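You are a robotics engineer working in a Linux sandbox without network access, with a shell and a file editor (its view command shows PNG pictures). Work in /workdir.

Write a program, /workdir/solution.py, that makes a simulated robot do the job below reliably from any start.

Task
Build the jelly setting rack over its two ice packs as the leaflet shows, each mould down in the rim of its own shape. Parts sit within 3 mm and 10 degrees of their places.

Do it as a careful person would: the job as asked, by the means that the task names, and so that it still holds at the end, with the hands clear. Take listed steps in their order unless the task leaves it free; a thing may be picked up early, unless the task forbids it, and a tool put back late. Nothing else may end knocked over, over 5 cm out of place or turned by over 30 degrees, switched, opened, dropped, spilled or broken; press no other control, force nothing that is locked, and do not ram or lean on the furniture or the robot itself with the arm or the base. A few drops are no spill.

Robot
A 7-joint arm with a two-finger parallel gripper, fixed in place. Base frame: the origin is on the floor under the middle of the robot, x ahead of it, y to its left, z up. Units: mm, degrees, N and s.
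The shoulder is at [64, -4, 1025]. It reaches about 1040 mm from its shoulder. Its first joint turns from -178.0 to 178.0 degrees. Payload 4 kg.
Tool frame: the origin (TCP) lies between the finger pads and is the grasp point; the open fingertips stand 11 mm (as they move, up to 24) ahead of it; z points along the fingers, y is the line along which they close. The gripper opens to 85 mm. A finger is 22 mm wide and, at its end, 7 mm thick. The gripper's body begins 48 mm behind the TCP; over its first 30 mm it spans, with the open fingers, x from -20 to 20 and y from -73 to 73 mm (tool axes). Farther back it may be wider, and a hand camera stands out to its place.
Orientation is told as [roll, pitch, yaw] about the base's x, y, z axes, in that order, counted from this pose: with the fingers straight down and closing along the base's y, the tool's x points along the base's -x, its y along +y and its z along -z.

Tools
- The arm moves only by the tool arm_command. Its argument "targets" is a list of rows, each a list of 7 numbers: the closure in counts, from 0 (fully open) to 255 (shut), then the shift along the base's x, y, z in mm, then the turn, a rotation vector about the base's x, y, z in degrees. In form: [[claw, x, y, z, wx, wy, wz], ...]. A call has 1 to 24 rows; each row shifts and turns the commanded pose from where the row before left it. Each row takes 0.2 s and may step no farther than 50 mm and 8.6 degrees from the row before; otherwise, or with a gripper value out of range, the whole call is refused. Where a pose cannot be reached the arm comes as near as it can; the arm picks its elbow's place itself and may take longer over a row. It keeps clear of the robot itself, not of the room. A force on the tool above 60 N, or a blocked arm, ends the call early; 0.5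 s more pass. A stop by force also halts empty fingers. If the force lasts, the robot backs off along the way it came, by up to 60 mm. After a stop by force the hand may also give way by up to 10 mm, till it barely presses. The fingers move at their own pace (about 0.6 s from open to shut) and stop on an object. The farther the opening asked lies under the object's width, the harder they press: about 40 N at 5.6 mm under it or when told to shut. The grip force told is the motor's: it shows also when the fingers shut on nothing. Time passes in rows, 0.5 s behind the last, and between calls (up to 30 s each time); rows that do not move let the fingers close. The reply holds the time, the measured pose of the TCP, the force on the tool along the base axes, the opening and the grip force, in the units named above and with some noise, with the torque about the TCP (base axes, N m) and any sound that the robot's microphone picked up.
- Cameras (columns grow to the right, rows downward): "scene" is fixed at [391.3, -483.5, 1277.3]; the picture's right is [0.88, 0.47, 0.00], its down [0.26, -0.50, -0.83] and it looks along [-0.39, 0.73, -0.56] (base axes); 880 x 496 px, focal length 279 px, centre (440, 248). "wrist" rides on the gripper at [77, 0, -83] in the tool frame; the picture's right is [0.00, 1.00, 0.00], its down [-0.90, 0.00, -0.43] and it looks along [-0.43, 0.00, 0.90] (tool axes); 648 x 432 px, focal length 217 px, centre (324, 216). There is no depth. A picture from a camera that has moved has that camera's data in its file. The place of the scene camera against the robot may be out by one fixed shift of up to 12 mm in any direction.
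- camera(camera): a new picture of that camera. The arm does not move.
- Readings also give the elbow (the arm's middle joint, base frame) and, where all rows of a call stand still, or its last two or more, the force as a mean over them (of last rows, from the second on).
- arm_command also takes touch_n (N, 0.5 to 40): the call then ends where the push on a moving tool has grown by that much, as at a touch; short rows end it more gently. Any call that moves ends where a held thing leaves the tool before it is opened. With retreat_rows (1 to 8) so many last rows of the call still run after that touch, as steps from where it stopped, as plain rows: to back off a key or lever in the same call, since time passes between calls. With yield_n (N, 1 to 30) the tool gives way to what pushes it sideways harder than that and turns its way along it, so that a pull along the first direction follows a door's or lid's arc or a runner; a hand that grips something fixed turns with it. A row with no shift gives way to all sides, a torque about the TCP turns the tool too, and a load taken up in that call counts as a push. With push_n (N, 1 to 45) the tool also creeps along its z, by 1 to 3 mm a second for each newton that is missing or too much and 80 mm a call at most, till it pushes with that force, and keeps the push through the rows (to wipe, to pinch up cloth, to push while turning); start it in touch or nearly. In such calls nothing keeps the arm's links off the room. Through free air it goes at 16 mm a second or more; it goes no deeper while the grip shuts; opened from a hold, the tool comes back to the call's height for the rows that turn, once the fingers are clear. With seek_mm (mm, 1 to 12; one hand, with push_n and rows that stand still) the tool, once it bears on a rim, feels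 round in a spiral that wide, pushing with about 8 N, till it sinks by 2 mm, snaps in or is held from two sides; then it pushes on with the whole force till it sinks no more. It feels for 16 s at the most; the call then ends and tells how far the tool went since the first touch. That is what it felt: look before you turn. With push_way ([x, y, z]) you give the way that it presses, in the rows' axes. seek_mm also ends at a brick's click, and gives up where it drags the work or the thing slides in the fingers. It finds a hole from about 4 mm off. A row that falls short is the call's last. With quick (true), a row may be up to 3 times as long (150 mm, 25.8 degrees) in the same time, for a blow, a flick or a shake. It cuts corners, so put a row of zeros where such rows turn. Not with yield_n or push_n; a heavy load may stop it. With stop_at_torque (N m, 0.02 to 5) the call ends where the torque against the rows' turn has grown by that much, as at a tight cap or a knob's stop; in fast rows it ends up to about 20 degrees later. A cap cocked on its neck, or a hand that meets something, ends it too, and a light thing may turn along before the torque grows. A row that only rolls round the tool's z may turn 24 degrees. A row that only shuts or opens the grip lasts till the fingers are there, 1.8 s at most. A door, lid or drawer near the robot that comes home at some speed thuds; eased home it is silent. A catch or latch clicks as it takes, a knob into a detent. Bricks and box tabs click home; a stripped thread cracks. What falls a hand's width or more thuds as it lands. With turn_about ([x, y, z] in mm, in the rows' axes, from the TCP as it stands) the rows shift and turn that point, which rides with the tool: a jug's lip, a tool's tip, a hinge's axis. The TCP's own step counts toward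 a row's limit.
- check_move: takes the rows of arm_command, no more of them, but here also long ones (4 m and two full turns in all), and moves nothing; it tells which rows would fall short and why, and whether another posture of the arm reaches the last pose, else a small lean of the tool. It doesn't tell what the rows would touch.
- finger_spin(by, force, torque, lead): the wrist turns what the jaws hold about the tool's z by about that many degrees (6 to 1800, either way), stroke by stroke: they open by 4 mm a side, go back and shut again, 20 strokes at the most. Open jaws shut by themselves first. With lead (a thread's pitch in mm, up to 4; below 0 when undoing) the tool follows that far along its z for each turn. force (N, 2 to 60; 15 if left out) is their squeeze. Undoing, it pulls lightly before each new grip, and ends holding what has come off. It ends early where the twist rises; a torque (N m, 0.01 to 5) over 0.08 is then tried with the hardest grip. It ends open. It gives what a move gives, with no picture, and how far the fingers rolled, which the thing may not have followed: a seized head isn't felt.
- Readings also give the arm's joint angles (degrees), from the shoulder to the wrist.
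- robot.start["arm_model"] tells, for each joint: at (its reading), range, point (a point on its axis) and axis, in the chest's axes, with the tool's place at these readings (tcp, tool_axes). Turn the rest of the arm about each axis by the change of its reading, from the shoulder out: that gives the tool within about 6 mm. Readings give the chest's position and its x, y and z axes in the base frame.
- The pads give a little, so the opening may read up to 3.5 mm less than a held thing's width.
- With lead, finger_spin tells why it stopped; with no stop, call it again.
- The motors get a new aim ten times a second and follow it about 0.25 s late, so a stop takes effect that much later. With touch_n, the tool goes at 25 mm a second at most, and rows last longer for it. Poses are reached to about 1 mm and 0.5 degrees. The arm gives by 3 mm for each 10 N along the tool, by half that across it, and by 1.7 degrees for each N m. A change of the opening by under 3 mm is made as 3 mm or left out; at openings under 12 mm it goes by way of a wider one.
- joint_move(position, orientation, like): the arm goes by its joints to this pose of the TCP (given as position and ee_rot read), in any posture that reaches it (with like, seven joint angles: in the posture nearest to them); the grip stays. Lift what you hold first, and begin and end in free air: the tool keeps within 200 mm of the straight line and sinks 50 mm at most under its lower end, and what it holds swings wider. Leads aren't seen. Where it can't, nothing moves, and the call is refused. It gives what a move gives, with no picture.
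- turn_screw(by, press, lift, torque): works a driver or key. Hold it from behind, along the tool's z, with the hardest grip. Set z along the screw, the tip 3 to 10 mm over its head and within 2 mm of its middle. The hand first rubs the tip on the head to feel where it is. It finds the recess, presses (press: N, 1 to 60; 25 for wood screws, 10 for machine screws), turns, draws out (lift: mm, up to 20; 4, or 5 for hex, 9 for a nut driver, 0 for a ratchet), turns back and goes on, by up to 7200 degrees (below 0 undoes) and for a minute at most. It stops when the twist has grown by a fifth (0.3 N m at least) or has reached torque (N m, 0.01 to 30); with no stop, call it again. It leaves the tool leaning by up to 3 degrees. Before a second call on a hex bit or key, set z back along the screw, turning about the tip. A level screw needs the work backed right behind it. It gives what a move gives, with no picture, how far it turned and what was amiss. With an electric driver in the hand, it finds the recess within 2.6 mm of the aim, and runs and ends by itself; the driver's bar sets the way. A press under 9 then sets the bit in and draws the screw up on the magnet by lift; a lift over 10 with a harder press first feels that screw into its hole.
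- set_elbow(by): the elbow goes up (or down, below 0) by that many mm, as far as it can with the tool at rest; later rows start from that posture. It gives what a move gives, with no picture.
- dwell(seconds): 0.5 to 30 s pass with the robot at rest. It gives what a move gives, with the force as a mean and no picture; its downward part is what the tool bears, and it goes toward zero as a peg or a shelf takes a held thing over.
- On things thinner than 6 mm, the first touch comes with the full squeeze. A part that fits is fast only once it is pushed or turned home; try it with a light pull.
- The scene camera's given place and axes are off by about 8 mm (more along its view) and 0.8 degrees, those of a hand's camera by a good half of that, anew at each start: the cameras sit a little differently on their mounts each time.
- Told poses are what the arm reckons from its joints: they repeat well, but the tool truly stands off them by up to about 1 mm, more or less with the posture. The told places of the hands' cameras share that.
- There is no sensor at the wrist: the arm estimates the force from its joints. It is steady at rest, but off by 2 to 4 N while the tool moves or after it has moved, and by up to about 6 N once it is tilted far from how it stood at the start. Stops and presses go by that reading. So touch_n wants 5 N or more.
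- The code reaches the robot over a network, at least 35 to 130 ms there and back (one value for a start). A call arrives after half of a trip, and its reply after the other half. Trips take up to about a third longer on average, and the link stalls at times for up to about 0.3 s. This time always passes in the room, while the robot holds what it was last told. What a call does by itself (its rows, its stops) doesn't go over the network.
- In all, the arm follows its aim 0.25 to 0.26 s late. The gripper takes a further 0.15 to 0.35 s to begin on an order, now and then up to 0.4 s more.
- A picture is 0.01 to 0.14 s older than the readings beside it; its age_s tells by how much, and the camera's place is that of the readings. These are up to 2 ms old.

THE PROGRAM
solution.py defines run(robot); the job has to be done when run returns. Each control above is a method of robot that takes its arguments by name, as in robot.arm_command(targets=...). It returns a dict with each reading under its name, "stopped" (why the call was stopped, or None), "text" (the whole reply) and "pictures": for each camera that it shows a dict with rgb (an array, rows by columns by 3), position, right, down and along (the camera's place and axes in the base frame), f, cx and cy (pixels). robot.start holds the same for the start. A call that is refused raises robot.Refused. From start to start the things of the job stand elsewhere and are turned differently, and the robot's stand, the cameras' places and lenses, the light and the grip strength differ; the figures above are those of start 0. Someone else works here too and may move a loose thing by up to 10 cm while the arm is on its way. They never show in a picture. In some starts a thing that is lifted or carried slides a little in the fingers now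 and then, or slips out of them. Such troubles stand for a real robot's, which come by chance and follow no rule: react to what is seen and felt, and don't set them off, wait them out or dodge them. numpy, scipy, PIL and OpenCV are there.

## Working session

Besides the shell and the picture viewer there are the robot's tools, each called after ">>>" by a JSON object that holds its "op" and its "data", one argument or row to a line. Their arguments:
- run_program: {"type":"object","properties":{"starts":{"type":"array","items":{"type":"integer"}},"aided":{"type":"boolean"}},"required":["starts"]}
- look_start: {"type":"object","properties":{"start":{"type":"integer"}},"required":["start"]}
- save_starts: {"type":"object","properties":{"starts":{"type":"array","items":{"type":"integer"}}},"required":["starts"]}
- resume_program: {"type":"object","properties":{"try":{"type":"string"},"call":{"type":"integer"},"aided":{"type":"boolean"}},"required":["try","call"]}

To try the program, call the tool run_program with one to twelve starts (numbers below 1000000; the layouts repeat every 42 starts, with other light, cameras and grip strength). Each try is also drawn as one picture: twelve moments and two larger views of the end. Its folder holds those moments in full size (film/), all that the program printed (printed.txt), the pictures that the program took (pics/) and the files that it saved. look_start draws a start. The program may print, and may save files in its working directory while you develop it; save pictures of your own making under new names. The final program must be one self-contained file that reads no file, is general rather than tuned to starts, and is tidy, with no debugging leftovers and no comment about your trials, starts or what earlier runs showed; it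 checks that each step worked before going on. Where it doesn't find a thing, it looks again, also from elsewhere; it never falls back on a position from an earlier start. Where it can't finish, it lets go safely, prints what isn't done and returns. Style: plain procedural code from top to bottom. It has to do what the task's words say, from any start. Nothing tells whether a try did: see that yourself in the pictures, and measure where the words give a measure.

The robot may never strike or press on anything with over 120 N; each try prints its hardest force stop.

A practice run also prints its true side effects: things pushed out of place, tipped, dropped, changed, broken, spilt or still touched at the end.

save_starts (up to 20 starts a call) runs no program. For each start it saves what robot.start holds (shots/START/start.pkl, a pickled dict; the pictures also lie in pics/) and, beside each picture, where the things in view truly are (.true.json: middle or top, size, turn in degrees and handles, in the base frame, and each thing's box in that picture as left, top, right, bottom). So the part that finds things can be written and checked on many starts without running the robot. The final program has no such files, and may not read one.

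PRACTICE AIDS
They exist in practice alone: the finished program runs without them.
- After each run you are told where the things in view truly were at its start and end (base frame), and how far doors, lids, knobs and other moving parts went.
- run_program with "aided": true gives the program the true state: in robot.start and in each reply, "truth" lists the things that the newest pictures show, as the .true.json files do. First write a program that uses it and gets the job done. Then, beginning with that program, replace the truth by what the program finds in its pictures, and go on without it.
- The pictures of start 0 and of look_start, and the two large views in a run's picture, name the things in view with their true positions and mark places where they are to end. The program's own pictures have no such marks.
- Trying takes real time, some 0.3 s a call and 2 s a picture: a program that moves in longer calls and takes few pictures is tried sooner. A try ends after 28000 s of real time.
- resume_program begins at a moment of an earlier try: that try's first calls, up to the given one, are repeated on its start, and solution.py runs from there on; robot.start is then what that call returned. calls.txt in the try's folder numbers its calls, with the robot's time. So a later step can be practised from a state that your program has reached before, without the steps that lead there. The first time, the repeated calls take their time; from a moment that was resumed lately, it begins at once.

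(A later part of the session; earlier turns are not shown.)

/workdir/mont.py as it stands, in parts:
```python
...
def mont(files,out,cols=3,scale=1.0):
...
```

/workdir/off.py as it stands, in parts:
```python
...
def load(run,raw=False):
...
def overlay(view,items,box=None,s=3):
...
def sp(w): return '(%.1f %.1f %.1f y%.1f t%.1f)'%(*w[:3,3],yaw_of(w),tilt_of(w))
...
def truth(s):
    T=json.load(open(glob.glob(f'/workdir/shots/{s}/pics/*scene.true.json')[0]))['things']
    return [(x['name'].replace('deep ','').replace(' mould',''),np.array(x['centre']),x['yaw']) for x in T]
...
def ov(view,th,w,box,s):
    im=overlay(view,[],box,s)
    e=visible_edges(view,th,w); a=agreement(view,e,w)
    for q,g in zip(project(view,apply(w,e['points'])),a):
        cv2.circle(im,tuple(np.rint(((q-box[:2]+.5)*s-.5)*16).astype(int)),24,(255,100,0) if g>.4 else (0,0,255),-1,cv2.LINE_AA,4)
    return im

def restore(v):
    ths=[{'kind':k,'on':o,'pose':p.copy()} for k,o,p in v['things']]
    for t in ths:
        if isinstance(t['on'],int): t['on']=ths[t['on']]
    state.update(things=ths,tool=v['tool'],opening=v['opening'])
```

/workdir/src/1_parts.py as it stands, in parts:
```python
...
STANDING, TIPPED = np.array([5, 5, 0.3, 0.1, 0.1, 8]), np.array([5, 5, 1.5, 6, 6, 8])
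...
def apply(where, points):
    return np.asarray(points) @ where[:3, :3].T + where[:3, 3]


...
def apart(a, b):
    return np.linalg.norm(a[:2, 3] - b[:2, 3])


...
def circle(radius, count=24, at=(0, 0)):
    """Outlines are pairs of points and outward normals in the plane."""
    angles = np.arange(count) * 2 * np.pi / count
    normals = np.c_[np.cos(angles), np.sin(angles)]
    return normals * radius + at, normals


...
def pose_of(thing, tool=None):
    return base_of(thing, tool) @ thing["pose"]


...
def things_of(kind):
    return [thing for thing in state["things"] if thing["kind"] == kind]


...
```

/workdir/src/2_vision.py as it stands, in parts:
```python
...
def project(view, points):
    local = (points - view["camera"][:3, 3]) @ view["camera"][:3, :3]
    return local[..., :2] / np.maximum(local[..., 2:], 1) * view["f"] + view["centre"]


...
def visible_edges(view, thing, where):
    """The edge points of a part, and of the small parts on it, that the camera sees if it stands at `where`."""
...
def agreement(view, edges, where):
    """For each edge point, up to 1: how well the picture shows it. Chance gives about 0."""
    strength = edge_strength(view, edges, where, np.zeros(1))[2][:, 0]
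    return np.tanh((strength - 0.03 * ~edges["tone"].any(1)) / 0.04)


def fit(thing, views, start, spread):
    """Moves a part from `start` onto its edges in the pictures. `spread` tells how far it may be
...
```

```bash
cd /workdir && cat src/5_steps.py; cat build.sh; cat dev_tail.py; cat lg.sh; cat ed.py; cat off.py; cat show.py
```

```text
# ---------------------------------------------------------------- finding the parts

def look_around(shift=0):
    aim_fingers(OPEN)
    return [look_from(camera_over([x - shift, y + shift, state["counter"] + 250], heading + shift, lean))
            for x, y, heading, lean in SURVEY]


def floor_of(kind):
    return state["counter"] + {"pan": 0, "post": TRAY_FLOOR + SOCKET}.get(kind, TRAY_FLOOR)


def take_stock(views):
    for kind, count in COUNT.items():
        if len(things_of(kind)) < count:
            thing = {"kind": kind, "on": None}
            for where, _ in find(thing, views, *WORKPLACE, floor_of(kind)):
                if len(things_of(kind)) < count and not taken(thing, where):
                    state["things"].append({**thing, "pose": where})
                    print("  found", kind, sp(where))  #DBG


def survey():
    views = look_around()
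    calibrate(views)
    print("calibrated", state["mount"][:3, 3], state["counter"])  #DBG
    take_stock(views)
    if len(state["things"]) < sum(COUNT.values()):
        take_stock(look_around(35))
    missing = [kind for kind, count in COUNT.items() if len(things_of(kind)) < count]
    if missing:
        raise Setback("not found: " + ", ".join(missing))


def views_of(where):
    """Two pictures of a place from above, from different sides."""
    spot = where[:3, 3] + [0, 0, 215]
    tools = [camera_over(spot - [*unit(spot[:2]) * 40, 0] + pose(yaw=bearing(where))[:3, 1] * side * 40,
                         bearing(where) - 25 * side, 18) for side in (1, -1)]
    return [look_from(within_reach(tool)) for tool in tools]


def nearby(thing, views):
    """The pose and quality of a part that someone may have shifted."""
    old = pose_of(thing)
    for where, quality in find(thing, views, old[:2, 3] - 120, old[:2, 3] + 120, old[2, 3]):
        twins = [where @ turn for turn in turns_of(thing["kind"])]
        print("    nearby", thing["kind"], sp(old), "->", sp(where), "q %.2f" % quality)  #DBG
        return min(twins, key=lambda new: np.linalg.norm(turn_between(old, new))), quality
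    return old, 0


def locate(thing, views):
    found = refit(thing, views)
    return found if found[1] > PLAIN else best_of([found, nearby(thing, views)])


def slide_to(thing, where):
    """Books a level move of a part. If it is a long one, what the part stands on has moved with it."""
    old = pose_of(thing)
    turn = 0 if thing["kind"] == "post" else turn_between(old, where)[2]
    change = pose(*where[:2, 3], 0, turn) @ pose(*-old[:2, 3])
    while thing["on"] is not None and (apart(old, where) > 6 or thing["kind"] == "teal deck"):
        thing = thing["on"]
    set_pose(thing, change @ pose_of(thing))
    return apart(old, where)


def keep_track(thing, view):
    """Follows a part, looking for it if it is not where it was, and tells how far it has moved."""
    where, quality = locate(thing, [view])
    if quality < FAINT:
        where, quality = locate(thing, views_of(pose_of(thing)))
    if quality < FAINT:
        raise Setback(f"the {thing['kind']} is not where it was")
    return slide_to(thing, where)


def note_neighbours(thing, view):
    for other in state["things"]:
        if other is not thing and other["on"] is None and other["kind"] in [*SMALL, "pack"] \
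                and apart(pose_of(other), pose_of(thing)) < 160 \
                and in_sight(view, apply(pose_of(other), EDGES[other["kind"]]["points"]), other).mean() > 0.9:
            where, quality = locate(other, [view])
            if quality > PLAIN and apart(where, pose_of(other)) > 3:
                slide_to(other, where)


# ---------------------------------------------------------------- taking a part and setting it

def take(kind, support, seat):
    """Grips a loose part of this kind and lifts it."""
    loose, thing, shift = [thing for thing in things_of(kind) if thing["on"] is None], None, np.inf
    for _ in range(8):
        plan = thing and best_plan([thing], pose_of(support) @ seat) or best_plan(loose, pose_of(support) @ seat)
        if plan is None:
            raise Setback(f"no grip suits the {kind}")
        thing, hover = plan["thing"], raised(plan["tool"], HOVER)
        if shift < 3 and apart(state["tool"], hover) < 6 and np.linalg.norm(turn_between(state["tool"], hover)) < 8:
            break
        print("  plan", kind, "cost %.1f width %.1f open %.1f" % (plan["cost"], plan["width"], plan["opening"]))  #DBG
        aim_fingers(plan["opening"])
        travel(hover)
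        view = look()
        shift = keep_track(thing, view)
        note_neighbours(thing, view)
    else:
        raise Setback(f"the {kind} does not come to rest")
    aim_fingers(plan["opening"])
    settle(raised(plan["tool"], BULK[kind][:, 1, 2].max() - HOLD[kind][1] + 6))
    left = lower(plan["tool"])
    if left > 3:
        raise Setback(f"the fingers came down on something at the {kind}")
    set_fingers(0)
    print("    gripped left %.1f width %.1f" % (left, state["opening"]))  #DBG
    if abs(state["opening"] - plan["width"]) > 4:
        raise Setback(f"the jaws missed the {kind}")
    state["width"] = state["opening"]
    hand_over(thing, "hand")
    thing["pose"][1, 3] -= apply(np.linalg.inv(state["tool"]), plan["tool"][:3, 3])[1]
    lift(HOVER)
    return thing


def setting_for(thing, support, seat):
    where = pose_of(support) @ seat
    cost, tool = best_setting(thing["kind"], np.linalg.inv(thing["pose"]), state["width"], where, obstacles(where, thing))
    if cost == np.inf:
        raise Setback(f"the {thing['kind']} can't be set down as it is held")
    return tool


def put(thing, support, seat):
    """Sets the held part into its seat, lets go and checks it."""
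    kind = thing["kind"]
    clear, confirmed = 17 if kind in SMALL else 30, False
    if kind in RIMS:
        aside = raised(setting_for(thing, support, seat), 35)
        aside[:2, 3] -= pose_of(support)[:2, 1] * np.sign(pose_of(support)[0, 1]) * 135
        view = look_from(within_reach(aside))
        refit_held(thing, view)
        keep_track(support, view)
    for _ in range(6):
        goal = setting_for(thing, support, seat)
        travel(raised(goal, clear))
        view = look()
        refit_held(thing, view)
        if kind not in RIMS and not confirmed:
            keep_track(support, view)
        confirmed = state["tool"] is not view["tool"]
        goal = setting_for(thing, support, seat)
        if apart(state["tool"], goal) > 5 or np.linalg.norm(turn_between(state["tool"], goal)) > 5:
            continue
        settle(raised(goal, 13))
        left = lower(raised(goal, -1.5)) - 1.5
        print("    lowered left %.1f" % left, (state["tool"][:3, 3] - goal[:3, 3]).round(1), turn_between(goal, state["tool"]).round(1))  #DBG
        if left < 3:
            break
        lift(clear)
    else:
        raise Setback(f"the {kind} does not go down into its place")
    let_go()
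    if not seated(thing, support, seat, [look()]) and not seated(thing, support, seat, views_of(pose_of(thing))):
        raise Setback(f"the {kind} does not sit in its place")


def let_go():
    hand_over(held(), None)
    set_fingers(state["opening"] + 5.5)
    lift(HOVER + 10)


def seated(thing, support, seat, views):
    """Whether the pictures show a part in its seat. If so, it is booked as sitting there."""
    kind = thing["kind"]
    below, sureness = refit(support, views)
    if sureness > CONVINCING:
        slide_to(support, below)
    (where, quality), (level, _) = refit(thing, views, TIPPED), refit(thing, views)
    off, level = (np.linalg.inv(pose_of(support) @ seat) @ found for found in (where, level))
    top = [0, 0, SOLIDS[kind][0][2]]
    miss = apply(off, top) - top
    turn = 0 if kind == "post" else wrap(yaw_of(off), 360 / FOLD[kind])
    print("  CHECK", kind, miss.round(1), "turn %.1f tilt %.1f q %.2f" % (turn, tilt_of(off), quality), level[:3, 3].round(1))  #DBG
    if quality < FAINT or np.linalg.norm(miss[:2]) > 2.3 or miss[2] > 2.5 or abs(turn) > 7 or tilt_of(off) > 6:
        return False
    thing.update(on=support, pose=seat if kind == "post" else seat @ pose(*level[:2, 3], 0, yaw_of(level)))
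    return True


def recover():
    lift(HOVER)
    look()
    views_of(state["tool"] @ pose(z=80))
    raise Setback("no recovery yet")


def fit_part(kind, support, seat):
    for _ in range(5):
        try:
            print("STEP", kind, sp(pose_of(support) @ seat))  #DBG
            return put(take(kind, support, seat), support, seat)
        except Setback as setback:
            print(f"Trying again: {setback}.")
            recover()
    raise Setback(f"the {kind} could not be put in its place")


def draw_near(deck, support, seat):
    """Slides a deck that is out of reach toward the robot, with the shut fingers behind its fin."""
    for _ in range(4):
        if best_plan([deck], pose_of(support) @ seat):
            return
        where = pose_of(deck)
        where = where @ pose(yaw=0 if where[1, 0] > 0 else 180)
        for roll in range(15, 46, 5):
            hook = where @ pose(y=-5, z=36) @ small_move(np.array([0, 0, 0, -roll, 0, 0])) @ pose(y=-9) \
                   @ tool_pose([0, 0, 0], 0, 30) @ pose(z=10 - fingertip(0))
            if np.linalg.norm(wrist_of(raised(hook, HOVER))) < ARM_REACH - 15:
                break
        aim_fingers(0)
        travel(raised(hook, HOVER))
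        if keep_track(deck, look()) > 3:
            continue
        if lower(hook) < 3:
            for distance in range(20, 151, 10):
                if best_plan([{**deck, "pose": where @ pose(y=distance - 15)}], pose_of(support) @ seat):
                    break
            pull = pose(*where[:2, 1] * (distance + 3))
            follow([pull @ hook], 5, touch_n=20)
            set_pose(deck, pose(*(state["tool"][:2, 3] - hook[:2, 3] - 3 * where[:2, 1])) @ pose_of(deck))
            follow([pose(*-4 * where[:2, 1]) @ state["tool"]])
        lift(HOVER)
        keep_track(deck, look())


def jobs():
    """The leaflet's steps as (kind, what it goes on, its seat there), the far ones first."""
    def far_first(support, seats):
        return sorted(seats, key=lambda seat: -np.linalg.norm((pose_of(support) @ seat)[:2, 3]))

    (pan,), (white,), (teal,) = (things_of(kind) for kind in ("pan", "white deck", "teal deck"))
    for seat in far_first(pan, [pose(x, y, PAN_FLOOR) for x, y in POCKETS]):
        yield "pack", pan, seat
    yield "white deck", pan, pose(z=LEDGE)
    for deck in (white, teal):
        if deck is teal:
            for seat in far_first(white, [pose(x, y, SOCKET) for x, y in SOCKETS]):
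                yield "post", white, seat
            yield "teal deck", white, pose(z=SOCKET + POST)
        for shape, _, _, _ in RIMS[deck["kind"]]:
            for seat in far_first(deck, [pose(x, y, PLATE, turn) for name, x, y, turn in rims_of(deck["kind"]) if name == shape]):
                yield shape, deck, seat


def run(robot):
    state.update(robot=robot, balance=np.ones(3, np.float32), mount=np.eye(4), counter=COUNTER_GUESS, things=[], bumps=[], claw=0)
    ready = tool_pose([450, 0, 1000], 0, 10)
    angles = Rotation.from_matrix(ready[:3, :3] @ np.diag([-1, 1, -1])).as_euler("xyz", degrees=True)
    note(robot.joint_move(position=ready[:3, 3].tolist(), orientation=angles.tolist(), like=[0, 15, 0, 90, 0, 70, 0]))
    try:
        survey()
        for kind, support, seat in jobs():
            if kind in RIMS:
                draw_near(things_of(kind)[0], support, seat)
            fit_part(kind, support, seat)
    except Setback as setback:
        print(f"Not done: {setback}.")
        look()
    look_from(camera_over(pose_of(things_of("pan")[0])[:3, 3] + [-60, 0, 300], 10, 20))
#!/bin/bash
# build.sh [dev|final] [extra files]
cd /workdir
if [ "$1" = final ]; then cat src/[0-9]_*.py | grep -v '#DBG$' > solution.py; else shift; cat src/[0-9]_*.py "$@" dev_tail.py > solution.py; fi
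python3 -c "import ast;ast.parse(open('solution.py').read())" && wc -l solution.py


# ---- development logging
import pickle as _pk, time as _tm
_look, _run, _LOG, _LAST = look, run, [], {}
def _snap():
    ths = state["things"]
    ix = lambda o: o if o is None or isinstance(o, str) else next(i for i, t in enumerate(ths) if t is o)
    return [(t["kind"], ix(t["on"]), t["pose"].copy()) for t in ths]
def look():
    v = _look()
    _LOG.append({k: v[k] for k in v if k != "rgb"} | {"view": v, "truth": _LAST.get("truth"), "things": _snap(), "time": _LAST.get("time")})
    v["n"] = len(_LOG) - 1
    h = held()
    if h and _LAST.get("truth"):
        tr = _LAST["truth"]; tr = tr["things"] if isinstance(tr, dict) else tr
        pts = SKIN[h["kind"]]; w = pose_of(h)
        c = apply(w, (pts.min(0) + pts.max(0)) / 2)
        t = min(tr, key=lambda t: np.linalg.norm(np.array(t["centre"]) - c))
        print("    TRUE", t["name"], (state["tool"][:3, :3].T @ (np.array(t["centre"]) - c)).round(1), "yaw %.0f" % wrap(t["yaw"] - yaw_of(w), 360 / FOLD[h["kind"]] if h["kind"] != "heart" else 90), "tilt", t["tilt"], "mine %.1f" % tilt_of(w), v["n"])
    return v
class _Spy:
    def __init__(s, r): s.r = r
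    def __getattr__(s, n):
        f = getattr(s.r, n)
        if n != "camera": return f
        def g(**k):
            r = f(**k); _LAST.update(truth=r.get("truth"), time=r.get("time")); return r
        return g
def sp(w): return '(%.1f %.1f %.1f y%.1f t%.1f)'%(*w[:3,3],yaw_of(w),tilt_of(w))
def run(robot):
    t0 = _tm.time()
    try:
        _run(_Spy(robot))
    finally:
        print("real seconds", _tm.time() - t0, "cpu", _tm.process_time(), "sim", _LAST.get("time"))
        for m in _LOG:
            m["camera"] = m.pop("view")["camera"]
        _pk.dump({"views": _LOG, "state": {k: v for k, v in state.items() if k != "robot"}}, open("meta.pkl", "wb"))
def rel(a, b): return '[%.1f %.1f %.1f | %.1f %.1f %.1f]' % (*(state["tool"][:3,:3].T @ (b[:3,3]-a[:3,3])), *(state["tool"][:3,:3].T @ turn_between(a, b)))
#!/bin/bash
# compact log of the unusual lines
for r in "$@"; do echo "== $r"; python3 - runs/$r/printed.txt <<'P'
import sys,re
last=''
for l in open(sys.argv[1]):
    l=re.sub(' +',' ',l.rstrip()); n=[float(x) for x in re.findall(r'-?\d+\.\d*',l)]
    s=l.strip()
    if s.startswith('TRUE'): last=s; continue
    if s.startswith('held'):
        t=[float(x) for x in re.findall(r'-?\d+\.\d*',last)][:3] if last and ('post' not in s or 'leg' in last) else [0]
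        if n[13]>n[6]+.08 or n[6]<.55 or max(map(abs,t))>2: print(' ',s,'||',last[5:] if len(t)>1 else '')
        last=''
    elif s.startswith('CHECK'):
        if max(abs(n[0]),abs(n[1]))>1.5 or n[2]>1.8 or abs(n[3])>4 or n[4]>5 or n[5]<.55: print(' ',s)
    elif s.startswith('lowered'):
        if n[0]>1.2 or n[0]<-2.2: print(' ',s[:40])
    elif s.startswith('gripped'):
        if n[0]>1.2: print(' ',s)
    elif s.startswith('nearby'):
        if abs(n[0]-n[5])+abs(n[1]-n[6])>4: print(' ',s)
    elif s.startswith('REPLY'): print(' ',s[:110],s[s.find('['):] )
    elif not s.startswith(('travel','refit','plan','STEP','found')): print(' ',s[:200])
P
done
def sub(f,a,b,cnt=1):
    s=open(f).read(); assert a in s,(f,a); open(f,'w').write(s.replace(a,b,cnt))
def between(f,a,b,new):
    s=open(f).read(); i=s.index(a); j=s.index(b,i) if b else len(s); open(f,'w').write(s[:i]+new+s[j:])
P,V,M,L,S=['/workdir/src/%s.py'%n for n in ('1_parts','2_vision','3_motion','4_plan','5_steps')]
import pickle,sys,glob,time,json
import numpy as np
np.set_printoptions(suppress=True,linewidth=200,precision=2)
exec(''.join(open(f).read() for f in sorted(glob.glob('/workdir/src/[0-9]_*.py'))))
from mont import mont
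def oldview(r):
    p=r['pictures']['wrist']
    l,_,rr=np.linalg.svd(np.stack([p['right'],p['down'],p['along']],1)); told=frame(p['position'],l@rr)
    s,c=np.sin(np.radians(25.53)),np.cos(np.radians(25.53))
    nom=frame(CAMERA_IN_TOOL,np.array([[0,1,0],[-c,0,-s],[-s,0,c]]).T)
    return dict(rgb=p['rgb'].astype(np.float32)/255*state['balance'],told=told,camera=told@state['mount'],f=p['f'],centre=np.array([p['cx'],p['cy']])-.5,tool=told@np.linalg.inv(nom),opening=r['state']['gripper_width'] if 'state' in r else 85)
def load(run,raw=False):
    d=glob.glob('/workdir/runs/'+run)[0]
    m=pickle.load(open(d+'/meta.pkl','rb'))
    files=[f for f in sorted(glob.glob(d+'/pics/*_wrist.png'),key=lambda f:int(f.split('/')[-1].split('_')[0])) if not f.endswith('/000_wrist.png')]
    assert len(files)==len(m['views']),(len(files),len(m['views']))
    state.clear()
    if raw: state.update(balance=np.ones(3,np.float32),mount=np.eye(4),counter=740,things=[])
    else: state.update(m['state'])
    for v,f in zip(m['views'],files):
        v['file']=f; v['rgb']=cv2.imread(f)[:,:,::-1].astype(np.float32)/255*state['balance']
        if raw: v['camera']=v['told']
    return m['views']
def overlay(view,items,box=None,s=3):
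    im=np.clip(view['rgb'][:,:,::-1]*255,0,255).astype(np.uint8)
    x0,y0,x1,y1=box or (0,0,648,432)
    im=cv2.resize(im[y0:y1,x0:x1],None,fx=s,fy=s,interpolation=cv2.INTER_CUBIC)
    for th,w in items:
        e=visible_edges(view,th,w)
        for q in project(view,apply(w,e['points'])):
            cv2.circle(im,tuple(np.rint(((q-[x0,y0]+.5)*s-.5)*16).astype(int)),14,(0,0,255) if th['kind'] not in('heart','hexagon') else (0,255,0),-1,cv2.LINE_AA,4)
    return im
def sp(w): return '(%.1f %.1f %.1f y%.1f t%.1f)'%(*w[:3,3],yaw_of(w),tilt_of(w))
state.update(balance=np.ones(3,np.float32),mount=np.eye(4),counter=740,things=[],bumps=[])
def calibrated(s):
    v=load(f'006_start{s}',True); st,cams=pickle.load(open('/workdir/cal_all.pkl','rb'))[s]
    state.update(st); state['things']=[]; state['bumps']=[]
    for x,c in zip(v,cams): x['camera']=c; x['rgb']*=state['balance']
    return v
def truth(s):
    T=json.load(open(glob.glob(f'/workdir/shots/{s}/pics/*scene.true.json')[0]))['things']
    return [(x['name'].replace('deep ','').replace(' mould',''),np.array(x['centre']),x['yaw']) for x in T]
def rel(a, b): return "[%.1f %.1f %.1f | %.1f %.1f %.1f]" % (*(state["tool"][:3,:3].T @ (b[:3,3]-a[:3,3])), *(state["tool"][:3,:3].T @ turn_between(a, b)))
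def ov(view,th,w,box,s):
    im=overlay(view,[],box,s)
    e=visible_edges(view,th,w); a=agreement(view,e,w)
    for q,g in zip(project(view,apply(w,e['points'])),a):
        cv2.circle(im,tuple(np.rint(((q-box[:2]+.5)*s-.5)*16).astype(int)),24,(255,100,0) if g>.4 else (0,0,255),-1,cv2.LINE_AA,4)
    return im

def restore(v):
    ths=[{'kind':k,'on':o,'pose':p.copy()} for k,o,p in v['things']]
    for t in ths:
        if isinstance(t['on'],int): t['on']=ths[t['on']]
    state.update(things=ths,tool=v['tool'],opening=v['opening'])
from off import *
V=load(sys.argv[1]); ims=[]
box=tuple(map(int,sys.argv[3].split(','))) if len(sys.argv)>3 else (0,0,648,432)
s=float(sys.argv[4]) if len(sys.argv)>4 else 1
for i in map(int,sys.argv[2].split(',')): ims.append(overlay(V[i],[],box,s))
mont(ims,'view/a.png',int(sys.argv[5]) if len(sys.argv)>5 else 2,1)
```

```bash
cd /workdir && sed -n 48,92p src/2_vision.py; ls runs; cat mont.py; grep -n "" runs/010_start1/printed.txt | tail -60 | cut -c1-220
```

```text
def in_sight(view, points, owner):
    """Which points of a part lie in the picture and are hidden neither by the hand nor by another part."""
    pixels = project(view, points)
    seen = ((pixels > 4) & (pixels < np.array(view["rgb"].shape[1::-1]) - 5)).all(1)
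    seen &= ~behind_boxes(view, points, view["tool"], hand_boxes(view["opening"])[:-1])
    for thing in state["things"]:
        if thing is not owner:
            seen &= ~behind_boxes(view, points, pose_of(thing, view["tool"]), BULK[thing["kind"]])
    return seen


def trust_of(view):
    """From 0 to 1 for each pixel: it shows the room, not the hand, and steeply from above."""
    if "trust" not in view:
        rows, columns = view["rgb"].shape[:2]
        pixels = np.stack(np.meshgrid(np.arange(0, columns, 4) + 1.5, np.arange(0, rows, 4) + 1.5), -1)
        ways = unit(rays(view, pixels.reshape(-1, 2)))
        hidden = behind_boxes(view, view["camera"][:3, 3] + 500 * ways, view["tool"], hand_boxes(view["opening"])[:-1])
        trust = (~hidden * np.clip(-4 * ways[:, 2] - 2, 0, 1)).reshape(pixels.shape[:2]).astype(np.float32)
        view["trust"] = cv2.resize(cv2.erode(trust, np.ones((3, 3)), borderValue=0), (columns, rows))
    return view["trust"]


def from_above(view, low, high, cell, height):
    """The picture and its trust laid onto a level plane, in cells from `low` to `high`."""
    lens = np.array([[view["f"], 0, view["centre"][0]], [0, view["f"], view["centre"][1]], [0, 0, 1]])
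    plane = np.array([[cell, 0, low[0]], [0, cell, low[1]], [0, 0, height], [0, 0, 1]])
    warp = lens @ np.linalg.inv(view["camera"])[:3] @ plane
    size = [int(count) for count in (np.asarray(high) - low) / cell]
    rgb, trust = (cv2.warpPerspective(image, warp, size, flags=cv2.INTER_LINEAR | cv2.WARP_INVERSE_MAP)
                  for image in (view["rgb"], trust_of(view)))
    return rgb, trust * (warp[2, 0] * np.arange(size[0]) + warp[2, 1] * np.arange(size[1])[:, None] + warp[2, 2] > 0)


def colour_mask(kind, rgb):
    """Which pixels have the colour of this kind of part."""
    hue, saturation, value = np.moveaxis(cv2.cvtColor(rgb.astype(np.float32), cv2.COLOR_RGB2HSV), -1, 0)
    if kind in HUE:
        return (abs(wrap(hue - HUE[kind])) < 17) & (saturation > 0.3) & (value > 0.08)
    return (saturation < 0.22) & (value > 0.12)


# ---------------------------------------------------------------- the camera's true place

def texture_matches(views, reach):
002_start1
003_start0
004_start6
005_start6
006_start0
006_start1
006_start10
006_start12
006_start14
006_start16
006_start18
006_start2
006_start3
006_start5
006_start7
006_start9
007_start3
008_start3
009_start0
009_start3
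010_start0
010_start1
010_start6
import sys,cv2,numpy as np
def mont(files,out,cols=3,scale=1.0):
    ims=[cv2.imread(f) if isinstance(f,str) else f for f in files]
    ims=[cv2.resize(i,None,fx=scale,fy=scale,interpolation=cv2.INTER_AREA if scale<1 else cv2.INTER_CUBIC) for i in ims]
    h=max(i.shape[0] for i in ims);w=max(i.shape[1] for i in ims)
    rows=(len(ims)+cols-1)//cols
    M=np.zeros((rows*h,cols*w,3),np.uint8)
    for k,i in enumerate(ims):
        M[k//cols*h:k//cols*h+i.shape[0],k%cols*w:k%cols*w+i.shape[1]]=i
    cv2.imwrite(out,M)
if __name__=='__main__':
    mont(sys.argv[4:],sys.argv[1],int(sys.argv[2]),float(sys.argv[3]))
234:    nearby post (340.2 177.0 753.5 y-0.0 t0.0) -> (415.5 169.9 753.5 y-0.0 t0.0) q 0.50
235:    refit post (360.4 209.6 753.5 y-0.0 t0.0) -> (360.6 209.7 753.7 y3.9 t0.0) q 0.74 [45]
236:  plan post cost 0.1 width 18.0 open 32.0
237:    travel [415.5 169.9 841.7] [90. -0.  0.] reach 414 miss 0.5 [-2.8, 34.7, -40.0, 112.1, 31.1, 44.4, 35.0]
238:    refit post (415.5 169.9 753.5 y-0.0 t0.0) -> (411.4 162.0 753.5 y-8.0 t0.0) q 0.34 [46]
239:    nearby post (415.5 169.9 753.5 y-0.0 t0.0) -> (360.8 167.7 753.5 y-0.0 t0.0) q 0.79
240:    refit post (360.4 209.6 753.5 y-0.0 t0.0) -> (361.0 209.7 753.8 y-0.1 t0.0) q 0.66 [46]
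241:  plan post cost 0.1 width 18.0 open 32.0
242:    travel [360.8 167.7 841.7] [90. -0.  0.] reach 367 miss 0.4 [-0.5, 29.7, -40.2, 121.2, 30.6, 39.5, 29.7]
243:    refit post (360.8 167.7 753.5 y-0.0 t0.0) -> (360.7 167.6 753.6 y-8.0 t0.0) q 0.59 [47]
244:    nearby post (360.8 167.7 753.5 y-0.0 t0.0) -> (360.6 167.6 753.5 y0.0 t0.0) q 0.58
245:    refit post (360.4 209.6 753.5 y-0.0 t0.0) -> (360.6 209.5 753.7 y-4.1 t0.0) q 0.72 [47]
246:    gripped left 0.3 width 17.8
247:    travel [476.5 359.3 844.1] [92.  0.  0.] reach 565 miss 1.0 [21.1, 49.4, -37.2, 79.9, 31.6, 61.0, 28.6]
248:    TRUE deep leaf mould [-40.1  17.4  37. ] yaw 1 tilt 0 mine 0.2 48
249:    held post firm [-1.0 0.7 0.0 | -0.1 0.2 -0.0] q 0.74 slid [-1.3 0.8 0.6 | -0.1 0.5 -0.0] q 0.74 48
250:    refit white deck (535.6 264.2 768.5 y92.4 t0.0) -> (535.8 264.0 768.5 y92.4 t0.0) q 0.75 [48]
251:    lowered left -0.7 [ 0.3  0.4 -0.7] [-0.   0.2  0. ]
252:    refit white deck (535.8 264.0 768.5 y92.4 t0.0) -> (535.6 264.1 768.4 y92.4 t0.0) q 0.83 [49]
253:    refit post (476.9 360.0 777.8 y2.4 t0.2) -> (477.1 360.4 778.1 y2.4 t0.7) q 0.75 [49]
254:    refit post (476.9 360.0 777.8 y2.4 t0.2) -> (476.3 360.2 777.7 y3.5 t0.2) q 0.74 [49]
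255:  CHECK post [ 0.9  0.  -0.4] turn 0.0 tilt 0.7 q 0.75 [ 0.6  0.2 -0.8]
256:STEP post (484.8 163.8 778.5 y92.4 t0.0)
257:  plan post cost 0.1 width 18.0 open 32.0
258:    travel [360.4 209.6 841.7] [90. -0.  0.] reach 388 miss 0.4 [5.6, 31.9, -40.6, 117.5, 31.6, 41.5, 23.9]
259:    refit post (360.4 209.6 753.5 y-0.0 t0.0) -> (360.5 209.5 753.6 y-0.0 t0.0) q 0.41 [50]
260:    nearby post (360.4 209.6 753.5 y-0.0 t0.0) -> (317.5 257.8 753.5 y0.0 t0.0) q 0.50
261:  plan post cost 0.1 width 18.0 open 32.0
262:    travel [317.5 257.8 841.7] [90. -0.  0.] reach 386 miss 0.5 [16.4, 31.6, -39.7, 117.7, 30.9, 41.2, 13.8]
263:    refit post (317.5 257.8 753.5 y-0.0 t0.0) -> (308.8 251.4 753.5 y8.0 t0.0) q 0.39 [51]
264:    nearby post (317.5 257.8 753.5 y-0.0 t0.0) -> (301.8 288.2 753.5 y-0.0 t0.0) q 0.49
265:  plan post cost 0.1 width 18.0 open 32.0
266:    travel [301.8 288.2 841.7] [90. -0.  0.] reach 397 miss 0.9 [21.2, 32.7, -39.7, 115.6, 30.2, 42.3, 10.8]
267:    refit post (301.8 288.2 753.5 y-0.0 t0.0) -> (299.2 295.5 753.6 y-4.0 t0.0) q 0.47 [52]
268:    nearby post (301.8 288.2 753.5 y-0.0 t0.0) -> (298.4 344.8 753.5 y-0.0 t0.0) q 0.56
269:  plan post cost 0.1 width 18.0 open 32.0
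270:    travel [298.4 344.8 841.7] [90. -0.  0.] reach 438 miss 1.0 [29.9, 36.4, -37.7, 107.5, 30.4, 46.5, 5.9]
271:    refit post (298.4 344.8 753.5 y-0.0 t0.0) -> (294.5 338.0 753.6 y-8.1 t0.0) q 0.42 [53]
272:    nearby post (298.4 344.8 753.5 y-0.0 t0.0) -> (296.1 365.3 753.5 y-0.0 t0.0) q 0.46
273:  plan post cost 0.1 width 18.0 open 32.0
274:    travel [296.1 365.3 841.7] [90. -0.  0.] reach 453 miss 1.1 [32.0, 38.0, -37.6, 104.2, 30.1, 48.4, 5.8]
275:    refit post (296.1 365.3 753.5 y-0.0 t0.0) -> (296.1 372.6 753.5 y-4.0 t0.0) q 0.43 [54]
276:    nearby post (296.1 365.3 753.5 y-0.0 t0.0) -> (296.1 343.6 753.5 y0.0 t0.0) q 0.47
277:  plan post cost 0.1 width 18.0 open 32.0
278:    travel [296.1 343.6 841.7] [90. -0.  0.] reach 436 miss 0.3 [29.0, 36.4, -38.8, 108.2, 30.9, 46.1, 5.5]
279:    refit post (296.1 343.6 753.5 y-0.0 t0.0) -> (292.3 336.7 753.6 y-8.1 t0.0) q 0.44 [55]
280:    nearby post (296.1 343.6 753.5 y-0.0 t0.0) -> (295.9 364.5 753.5 y-0.0 t0.0) q 0.45
281:  plan post cost 0.1 width 18.0 open 32.0
282:    travel [295.9 364.5 841.7] [90. -0.  0.] reach 452 miss 0.6 [31.6, 38.0, -38.2, 104.7, 30.8, 47.9, 4.8]
283:    refit post (295.9 364.5 753.5 y-0.0 t0.0) -> (296.2 356.2 753.5 y4.0 t0.0) q 0.41 [56]
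284:  plan post cost 0.1 width 18.0 open 32.0
285:    travel [296.2 356.2 841.7] [90. -0.  0.] reach 446 miss 0.8 [31.1, 37.3, -38.0, 106.0, 30.9, 47.6, 4.9]
286:    refit post (296.2 356.2 753.5 y-0.0 t0.0) -> (296.6 355.2 753.5 y-0.1 t0.0) q 0.37 [57]
287:    nearby post (296.2 356.2 753.5 y-0.0 t0.0) -> (300.5 304.7 753.5 y0.0 t0.0) q 0.55
288:Trying again: the post does not come to rest.
289:    travel [196.8 322.2 914.9] [31. 18.  0.] reach 334 miss 0.7 [56.9, 10.4, -24.2, 127.8, 32.1, 34.7, -74.0]
290:    travel [296.9 255.6 914.9] [81. 18.  0.] reach 331 miss 0.5 [-12.1, 16.4, -57.1, 127.7, 5.0, 29.2, 35.0]
291:Not done: no recovery yet.
292:    travel [432.7 256.9 936.2] [10. 20.  0.] reach 412 miss 0.5 [29.6, 17.1, -14.8, 113.2, 26.4, 35.9, -52.5]
293:real seconds 385.00994300842285 cpu 71.307129716 sim None
```

```bash
cd /workdir && cat > t8.py <<'E'
from off import *
V=load('010_start1')
ims=[]
for n in (45,47,50):
    v=V[n]; restore(v)
    th=min([t for t in things_of('post') if t['on'] is None],key=lambda t:apart(t['pose'],v['tool']))
    w,q=fit(th,[v],pose_of(th),STANDING); print(n,sp(w),q)
    c=project(v,apply(w,[0,0,35])).astype(int)
    box=np.array([c[0]-50,c[1]-55,c[0]+50,c[1]+45])
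    ims+= [overlay(v,[],tuple(box),4)]
    ims+= [ov(v,th,w,tuple(box),4) if 0 else None]
    im=overlay(v,[],tuple(box),4); e=visible_edges(v,th,w); a=agreement(v,e,w)
    for p,g in zip(project(v,apply(w,e['points'])),a):
        cv2.circle(im,tuple(np.rint(((p-box[:2]+.5)*4-.5)*16).astype(int)),24,(255,100,0) if g>.4 else (0,0,255),-1,cv2.LINE_AA,4)
    ims[-1]=im
mont([ims[i] for i in (0,2,4,1,3,5)],'view/a.png',3,1)
E
python3 t8.py
```

```text
45 (339.9 176.2 753.6 y-0.0 t0.0) -0.12272887530953483
47 (360.7 167.6 753.6 y0.0 t0.0) 0.5869827962427818
50 (360.5 209.5 753.6 y-0.0 t0.0) 0.41155648112619836
```

View /workdir/view/a.png

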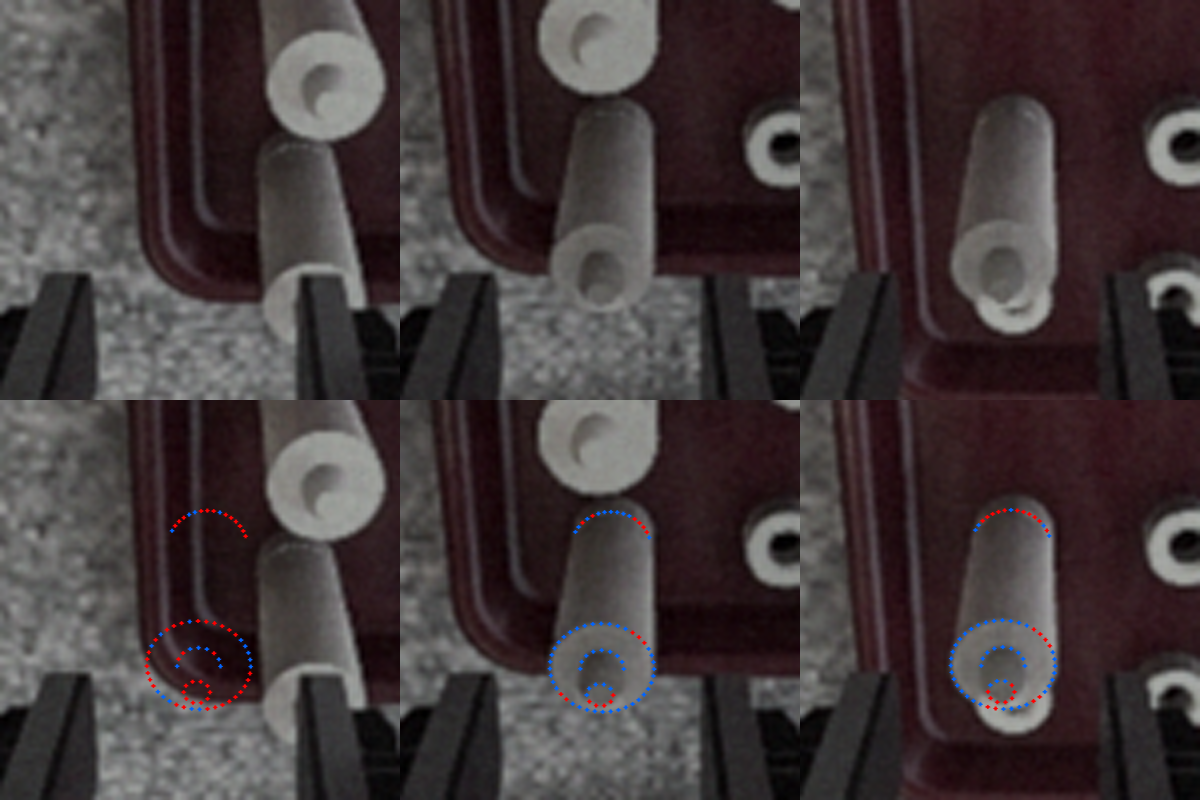

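```bash
cd /workdir && grep -n "post" runs/010_start1/printed.txt | head -40 | cut -c1-200; python3 -c "
from off import *
for s in range(20):
    print(s,[tuple(c[:2].astype(int).tolist()) for n,c,y in truth(s) if 'leg' in n])
"
```

```text
27:  found post (360.4 209.6 753.5 y-0.0 t0.0)
28:  found post (400.3 209.4 753.5 y-0.0 t0.0)
29:  found post (360.4 167.5 753.5 y-0.0 t0.0)
30:  found post (400.4 167.5 753.5 y-0.1 t0.0)
35:    refit post (400.3 209.4 753.5 y-0.0 t0.0) -> (400.6 209.8 754.1 y-4.1 t0.1) q 0.67 [8]
36:    refit post (400.4 167.5 753.5 y-0.1 t0.0) -> (400.5 167.6 753.8 y-0.0 t0.0) q 0.61 [8]
51:    refit post (360.4 209.6 753.5 y-0.0 t0.0) -> (361.1 210.2 753.8 y-0.0 t0.1) q 0.76 [11]
52:    refit post (400.3 209.4 753.5 y-0.0 t0.0) -> (401.1 210.6 754.1 y-0.0 t0.1) q 0.80 [11]
183:STEP post (586.4 364.3 778.5 y92.5 t0.0)
184:  plan post cost 0.3 width 18.0 open 32.0
186:    refit post (400.4 167.5 753.5 y-0.1 t0.0) -> (400.9 167.4 753.7 y7.9 t0.0) q 0.53 [36]
187:    nearby post (400.4 167.5 753.5 y-0.1 t0.0) -> (400.9 167.4 753.5 y-0.0 t0.0) q 0.53
188:    refit post (400.3 209.4 753.5 y-0.0 t0.0) -> (400.8 209.3 753.7 y-0.1 t0.0) q 0.55 [36]
189:    nearby post (400.3 209.4 753.5 y-0.0 t0.0) -> (400.8 209.3 753.5 y-0.0 t0.0) q 0.55
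193:    held post firm [-0.3 0.8 0.3 | -0.1 0.0 -0.1] q 0.72 slid [-1.3 0.8 2.1 | -0.2 0.8 -1.4] q 0.75 37
197:    refit post (586.4 364.4 778.6 y2.7 t0.1) -> (588.7 364.3 778.2 y-5.3 t2.5) q 0.44 [38]
198:    refit post (586.4 364.4 778.6 y2.7 t0.1) -> (586.3 364.3 778.5 y3.0 t0.1) q 0.39 [38]
199:  CHECK post [-0.3 -0.3 -0.4] turn 0.0 tilt 2.5 q 0.44 [-0.1 -0.1 -0. ]
200:STEP post (594.3 168.6 778.5 y92.4 t0.0)
201:  plan post cost 0.0 width 18.0 open 32.0
203:    refit post (400.3 209.4 753.5 y-0.0 t0.0) -> (400.9 209.4 753.7 y3.9 t0.0) q 0.51 [39]
204:    nearby post (400.3 209.4 753.5 y-0.0 t0.0) -> (400.9 209.4 753.5 y-0.0 t0.0) q 0.49
208:    held post firm [0.0 1.0 0.1 | -0.1 0.2 0.0] q 0.81 slid [-0.3 1.1 0.7 | -0.3 0.6 -1.3] q 0.80 40
212:    refit post (594.9 168.9 778.6 y2.4 t0.4) -> (594.3 169.5 778.5 y-5.6 t0.3) q 0.58 [41]
213:    refit post (594.9 168.9 778.6 y2.4 t0.4) -> (594.6 169.1 778.5 y2.4 t0.3) q 0.58 [41]
214:  CHECK post [ 0.7  0.3 -0.1] turn 0.0 tilt 0.3 q 0.58 [0.5 0.1 0. ]
215:STEP post (476.5 359.7 778.5 y92.4 t0.0)
216:  plan post cost 0.1 width 18.0 open 32.0
218:    refit post (360.4 167.5 753.5 y-0.0 t0.0) -> (361.1 167.6 753.7 y8.0 t0.0) q 0.57 [42]
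219:    nearby post (360.4 167.5 753.5 y-0.0 t0.0) -> (361.1 167.6 753.5 y-0.0 t0.0) q 0.57
220:    refit post (360.4 209.6 753.5 y-0.0 t0.0) -> (361.0 209.6 753.7 y-8.1 t0.0) q 0.56 [42]
221:    nearby post (360.4 209.6 753.5 y-0.0 t0.0) -> (361.0 209.6 753.5 y-0.0 t0.0) q 0.55
222:  plan post cost 0.1 width 18.0 open 32.0
224:    refit post (361.1 167.6 753.5 y-0.0 t0.0) -> (360.7 167.9 753.7 y-0.0 t0.0) q 0.50 [43]
225:    nearby post (361.1 167.6 753.5 y-0.0 t0.0) -> (334.3 237.7 753.5 y0.0 t0.0) q 0.54
226:    refit post (360.4 209.6 753.5 y-0.0 t0.0) -> (360.8 209.7 753.7 y7.9 t0.0) q 0.67 [43]
227:  plan post cost 0.1 width 18.0 open 32.0
229:    refit post (334.3 237.7 753.5 y-0.0 t0.0) -> (334.2 237.0 753.5 y-0.0 t0.0) q 0.06 [44]
230:    nearby post (334.3 237.7 753.5 y-0.0 t0.0) -> (340.2 177.0 753.5 y-0.0 t0.0) q 0.55
231:  plan post cost 0.1 width 18.0 open 32.0
0 []
1 []
2 []
3 []
4 []
5 []
6 []
7 []
8 []
9 []
10 []
11 []
12 []
13 []
14 []
15 []
16 []
17 []
18 []
19 []
```

>>> {"op": "save_starts", "data": {
  "starts": [42,43,44,45,46,47,48,49]
}}

```text
shots/42: start.pkl, pics/000_scene.true.json, pics/000_wrist.true.json
shots/43: start.pkl, pics/000_scene.true.json, pics/000_wrist.true.json
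shots/44: start.pkl, pics/000_scene.true.json, pics/000_wrist.true.json
shots/45: start.pkl, pics/000_scene.true.json, pics/000_wrist.true.json
shots/46: start.pkl, pics/000_scene.true.json, pics/000_wrist.true.json
shots/47: start.pkl, pics/000_scene.true.json, pics/000_wrist.true.json
shots/48: start.pkl, pics/000_scene.true.json, pics/000_wrist.true.json
shots/49: start.pkl, pics/000_scene.true.json, pics/000_wrist.true.json
```

```bash
cd /workdir && python3 -c "
from mont import mont
import cv2
ims=[]
for s in (0,42,1,43,2,44,3,45,4,46,5,47):
    ims.append(cv2.imread(f'shots/{s}/pics/000_wrist.png'))
mont(ims,'view/a.png',4,0.55)
"; python3 -c "
import json
for s in (1,43):
    print([(t['name'][:14],t['centre']) for t in json.load(open(f'/workdir/shots/{s}/pics/000_scene.true.json'))['things']])
"
```

```text
[('ice pan', [535.0, 265.0, 759.0]), ('flat ice pack', [380.0, 358.0, 753.0]), ('flat ice pack', [380.0, 282.0, 753.0]), ('mould deck', [437.0, 617.0, 761.0]), ('deep heart mou', [474.0, 32.0, 755.0]), ('deep heart mou', [399.0, 26.0, 755.0]), ('deep star moul', [410.0, -124.0, 755.0]), ('deep star moul', [549.0, 37.0, 755.0]), ('deep leaf moul', [558.0, -113.0, 755.0]), ('deep leaf moul', [483.0, -118.0, 755.0]), ('mould deck', [592.0, 604.0, 761.0]), ('deep square mo', [628.0, -33.0, 755.0]), ('deep square mo', [553.0, -38.0, 755.0]), ('deep triangle ', [408.0, -48.0, 755.0]), ('deep triangle ', [627.0, 43.0, 755.0]), ('deep hexagon m', [478.0, -43.0, 755.0])]
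[('ice pan', [535.0, 265.0, 759.0]), ('flat ice pack', [380.0, 358.0, 753.0]), ('flat ice pack', [380.0, 282.0, 753.0]), ('mould deck', [437.0, 617.0, 761.0]), ('deep heart mou', [474.0, 32.0, 755.0]), ('deep heart mou', [399.0, 26.0, 755.0]), ('deep star moul', [410.0, -124.0, 755.0]), ('deep star moul', [549.0, 37.0, 755.0]), ('deep leaf moul', [558.0, -113.0, 755.0]), ('deep leaf moul', [483.0, -118.0, 755.0]), ('mould deck', [592.0, 604.0, 761.0]), ('deep square mo', [628.0, -33.0, 755.0]), ('deep square mo', [553.0, -38.0, 755.0]), ('deep triangle ', [408.0, -48.0, 755.0]), ('deep triangle ', [627.0, 43.0, 755.0]), ('deep hexagon m', [478.0, -43.0, 755.0])]
```

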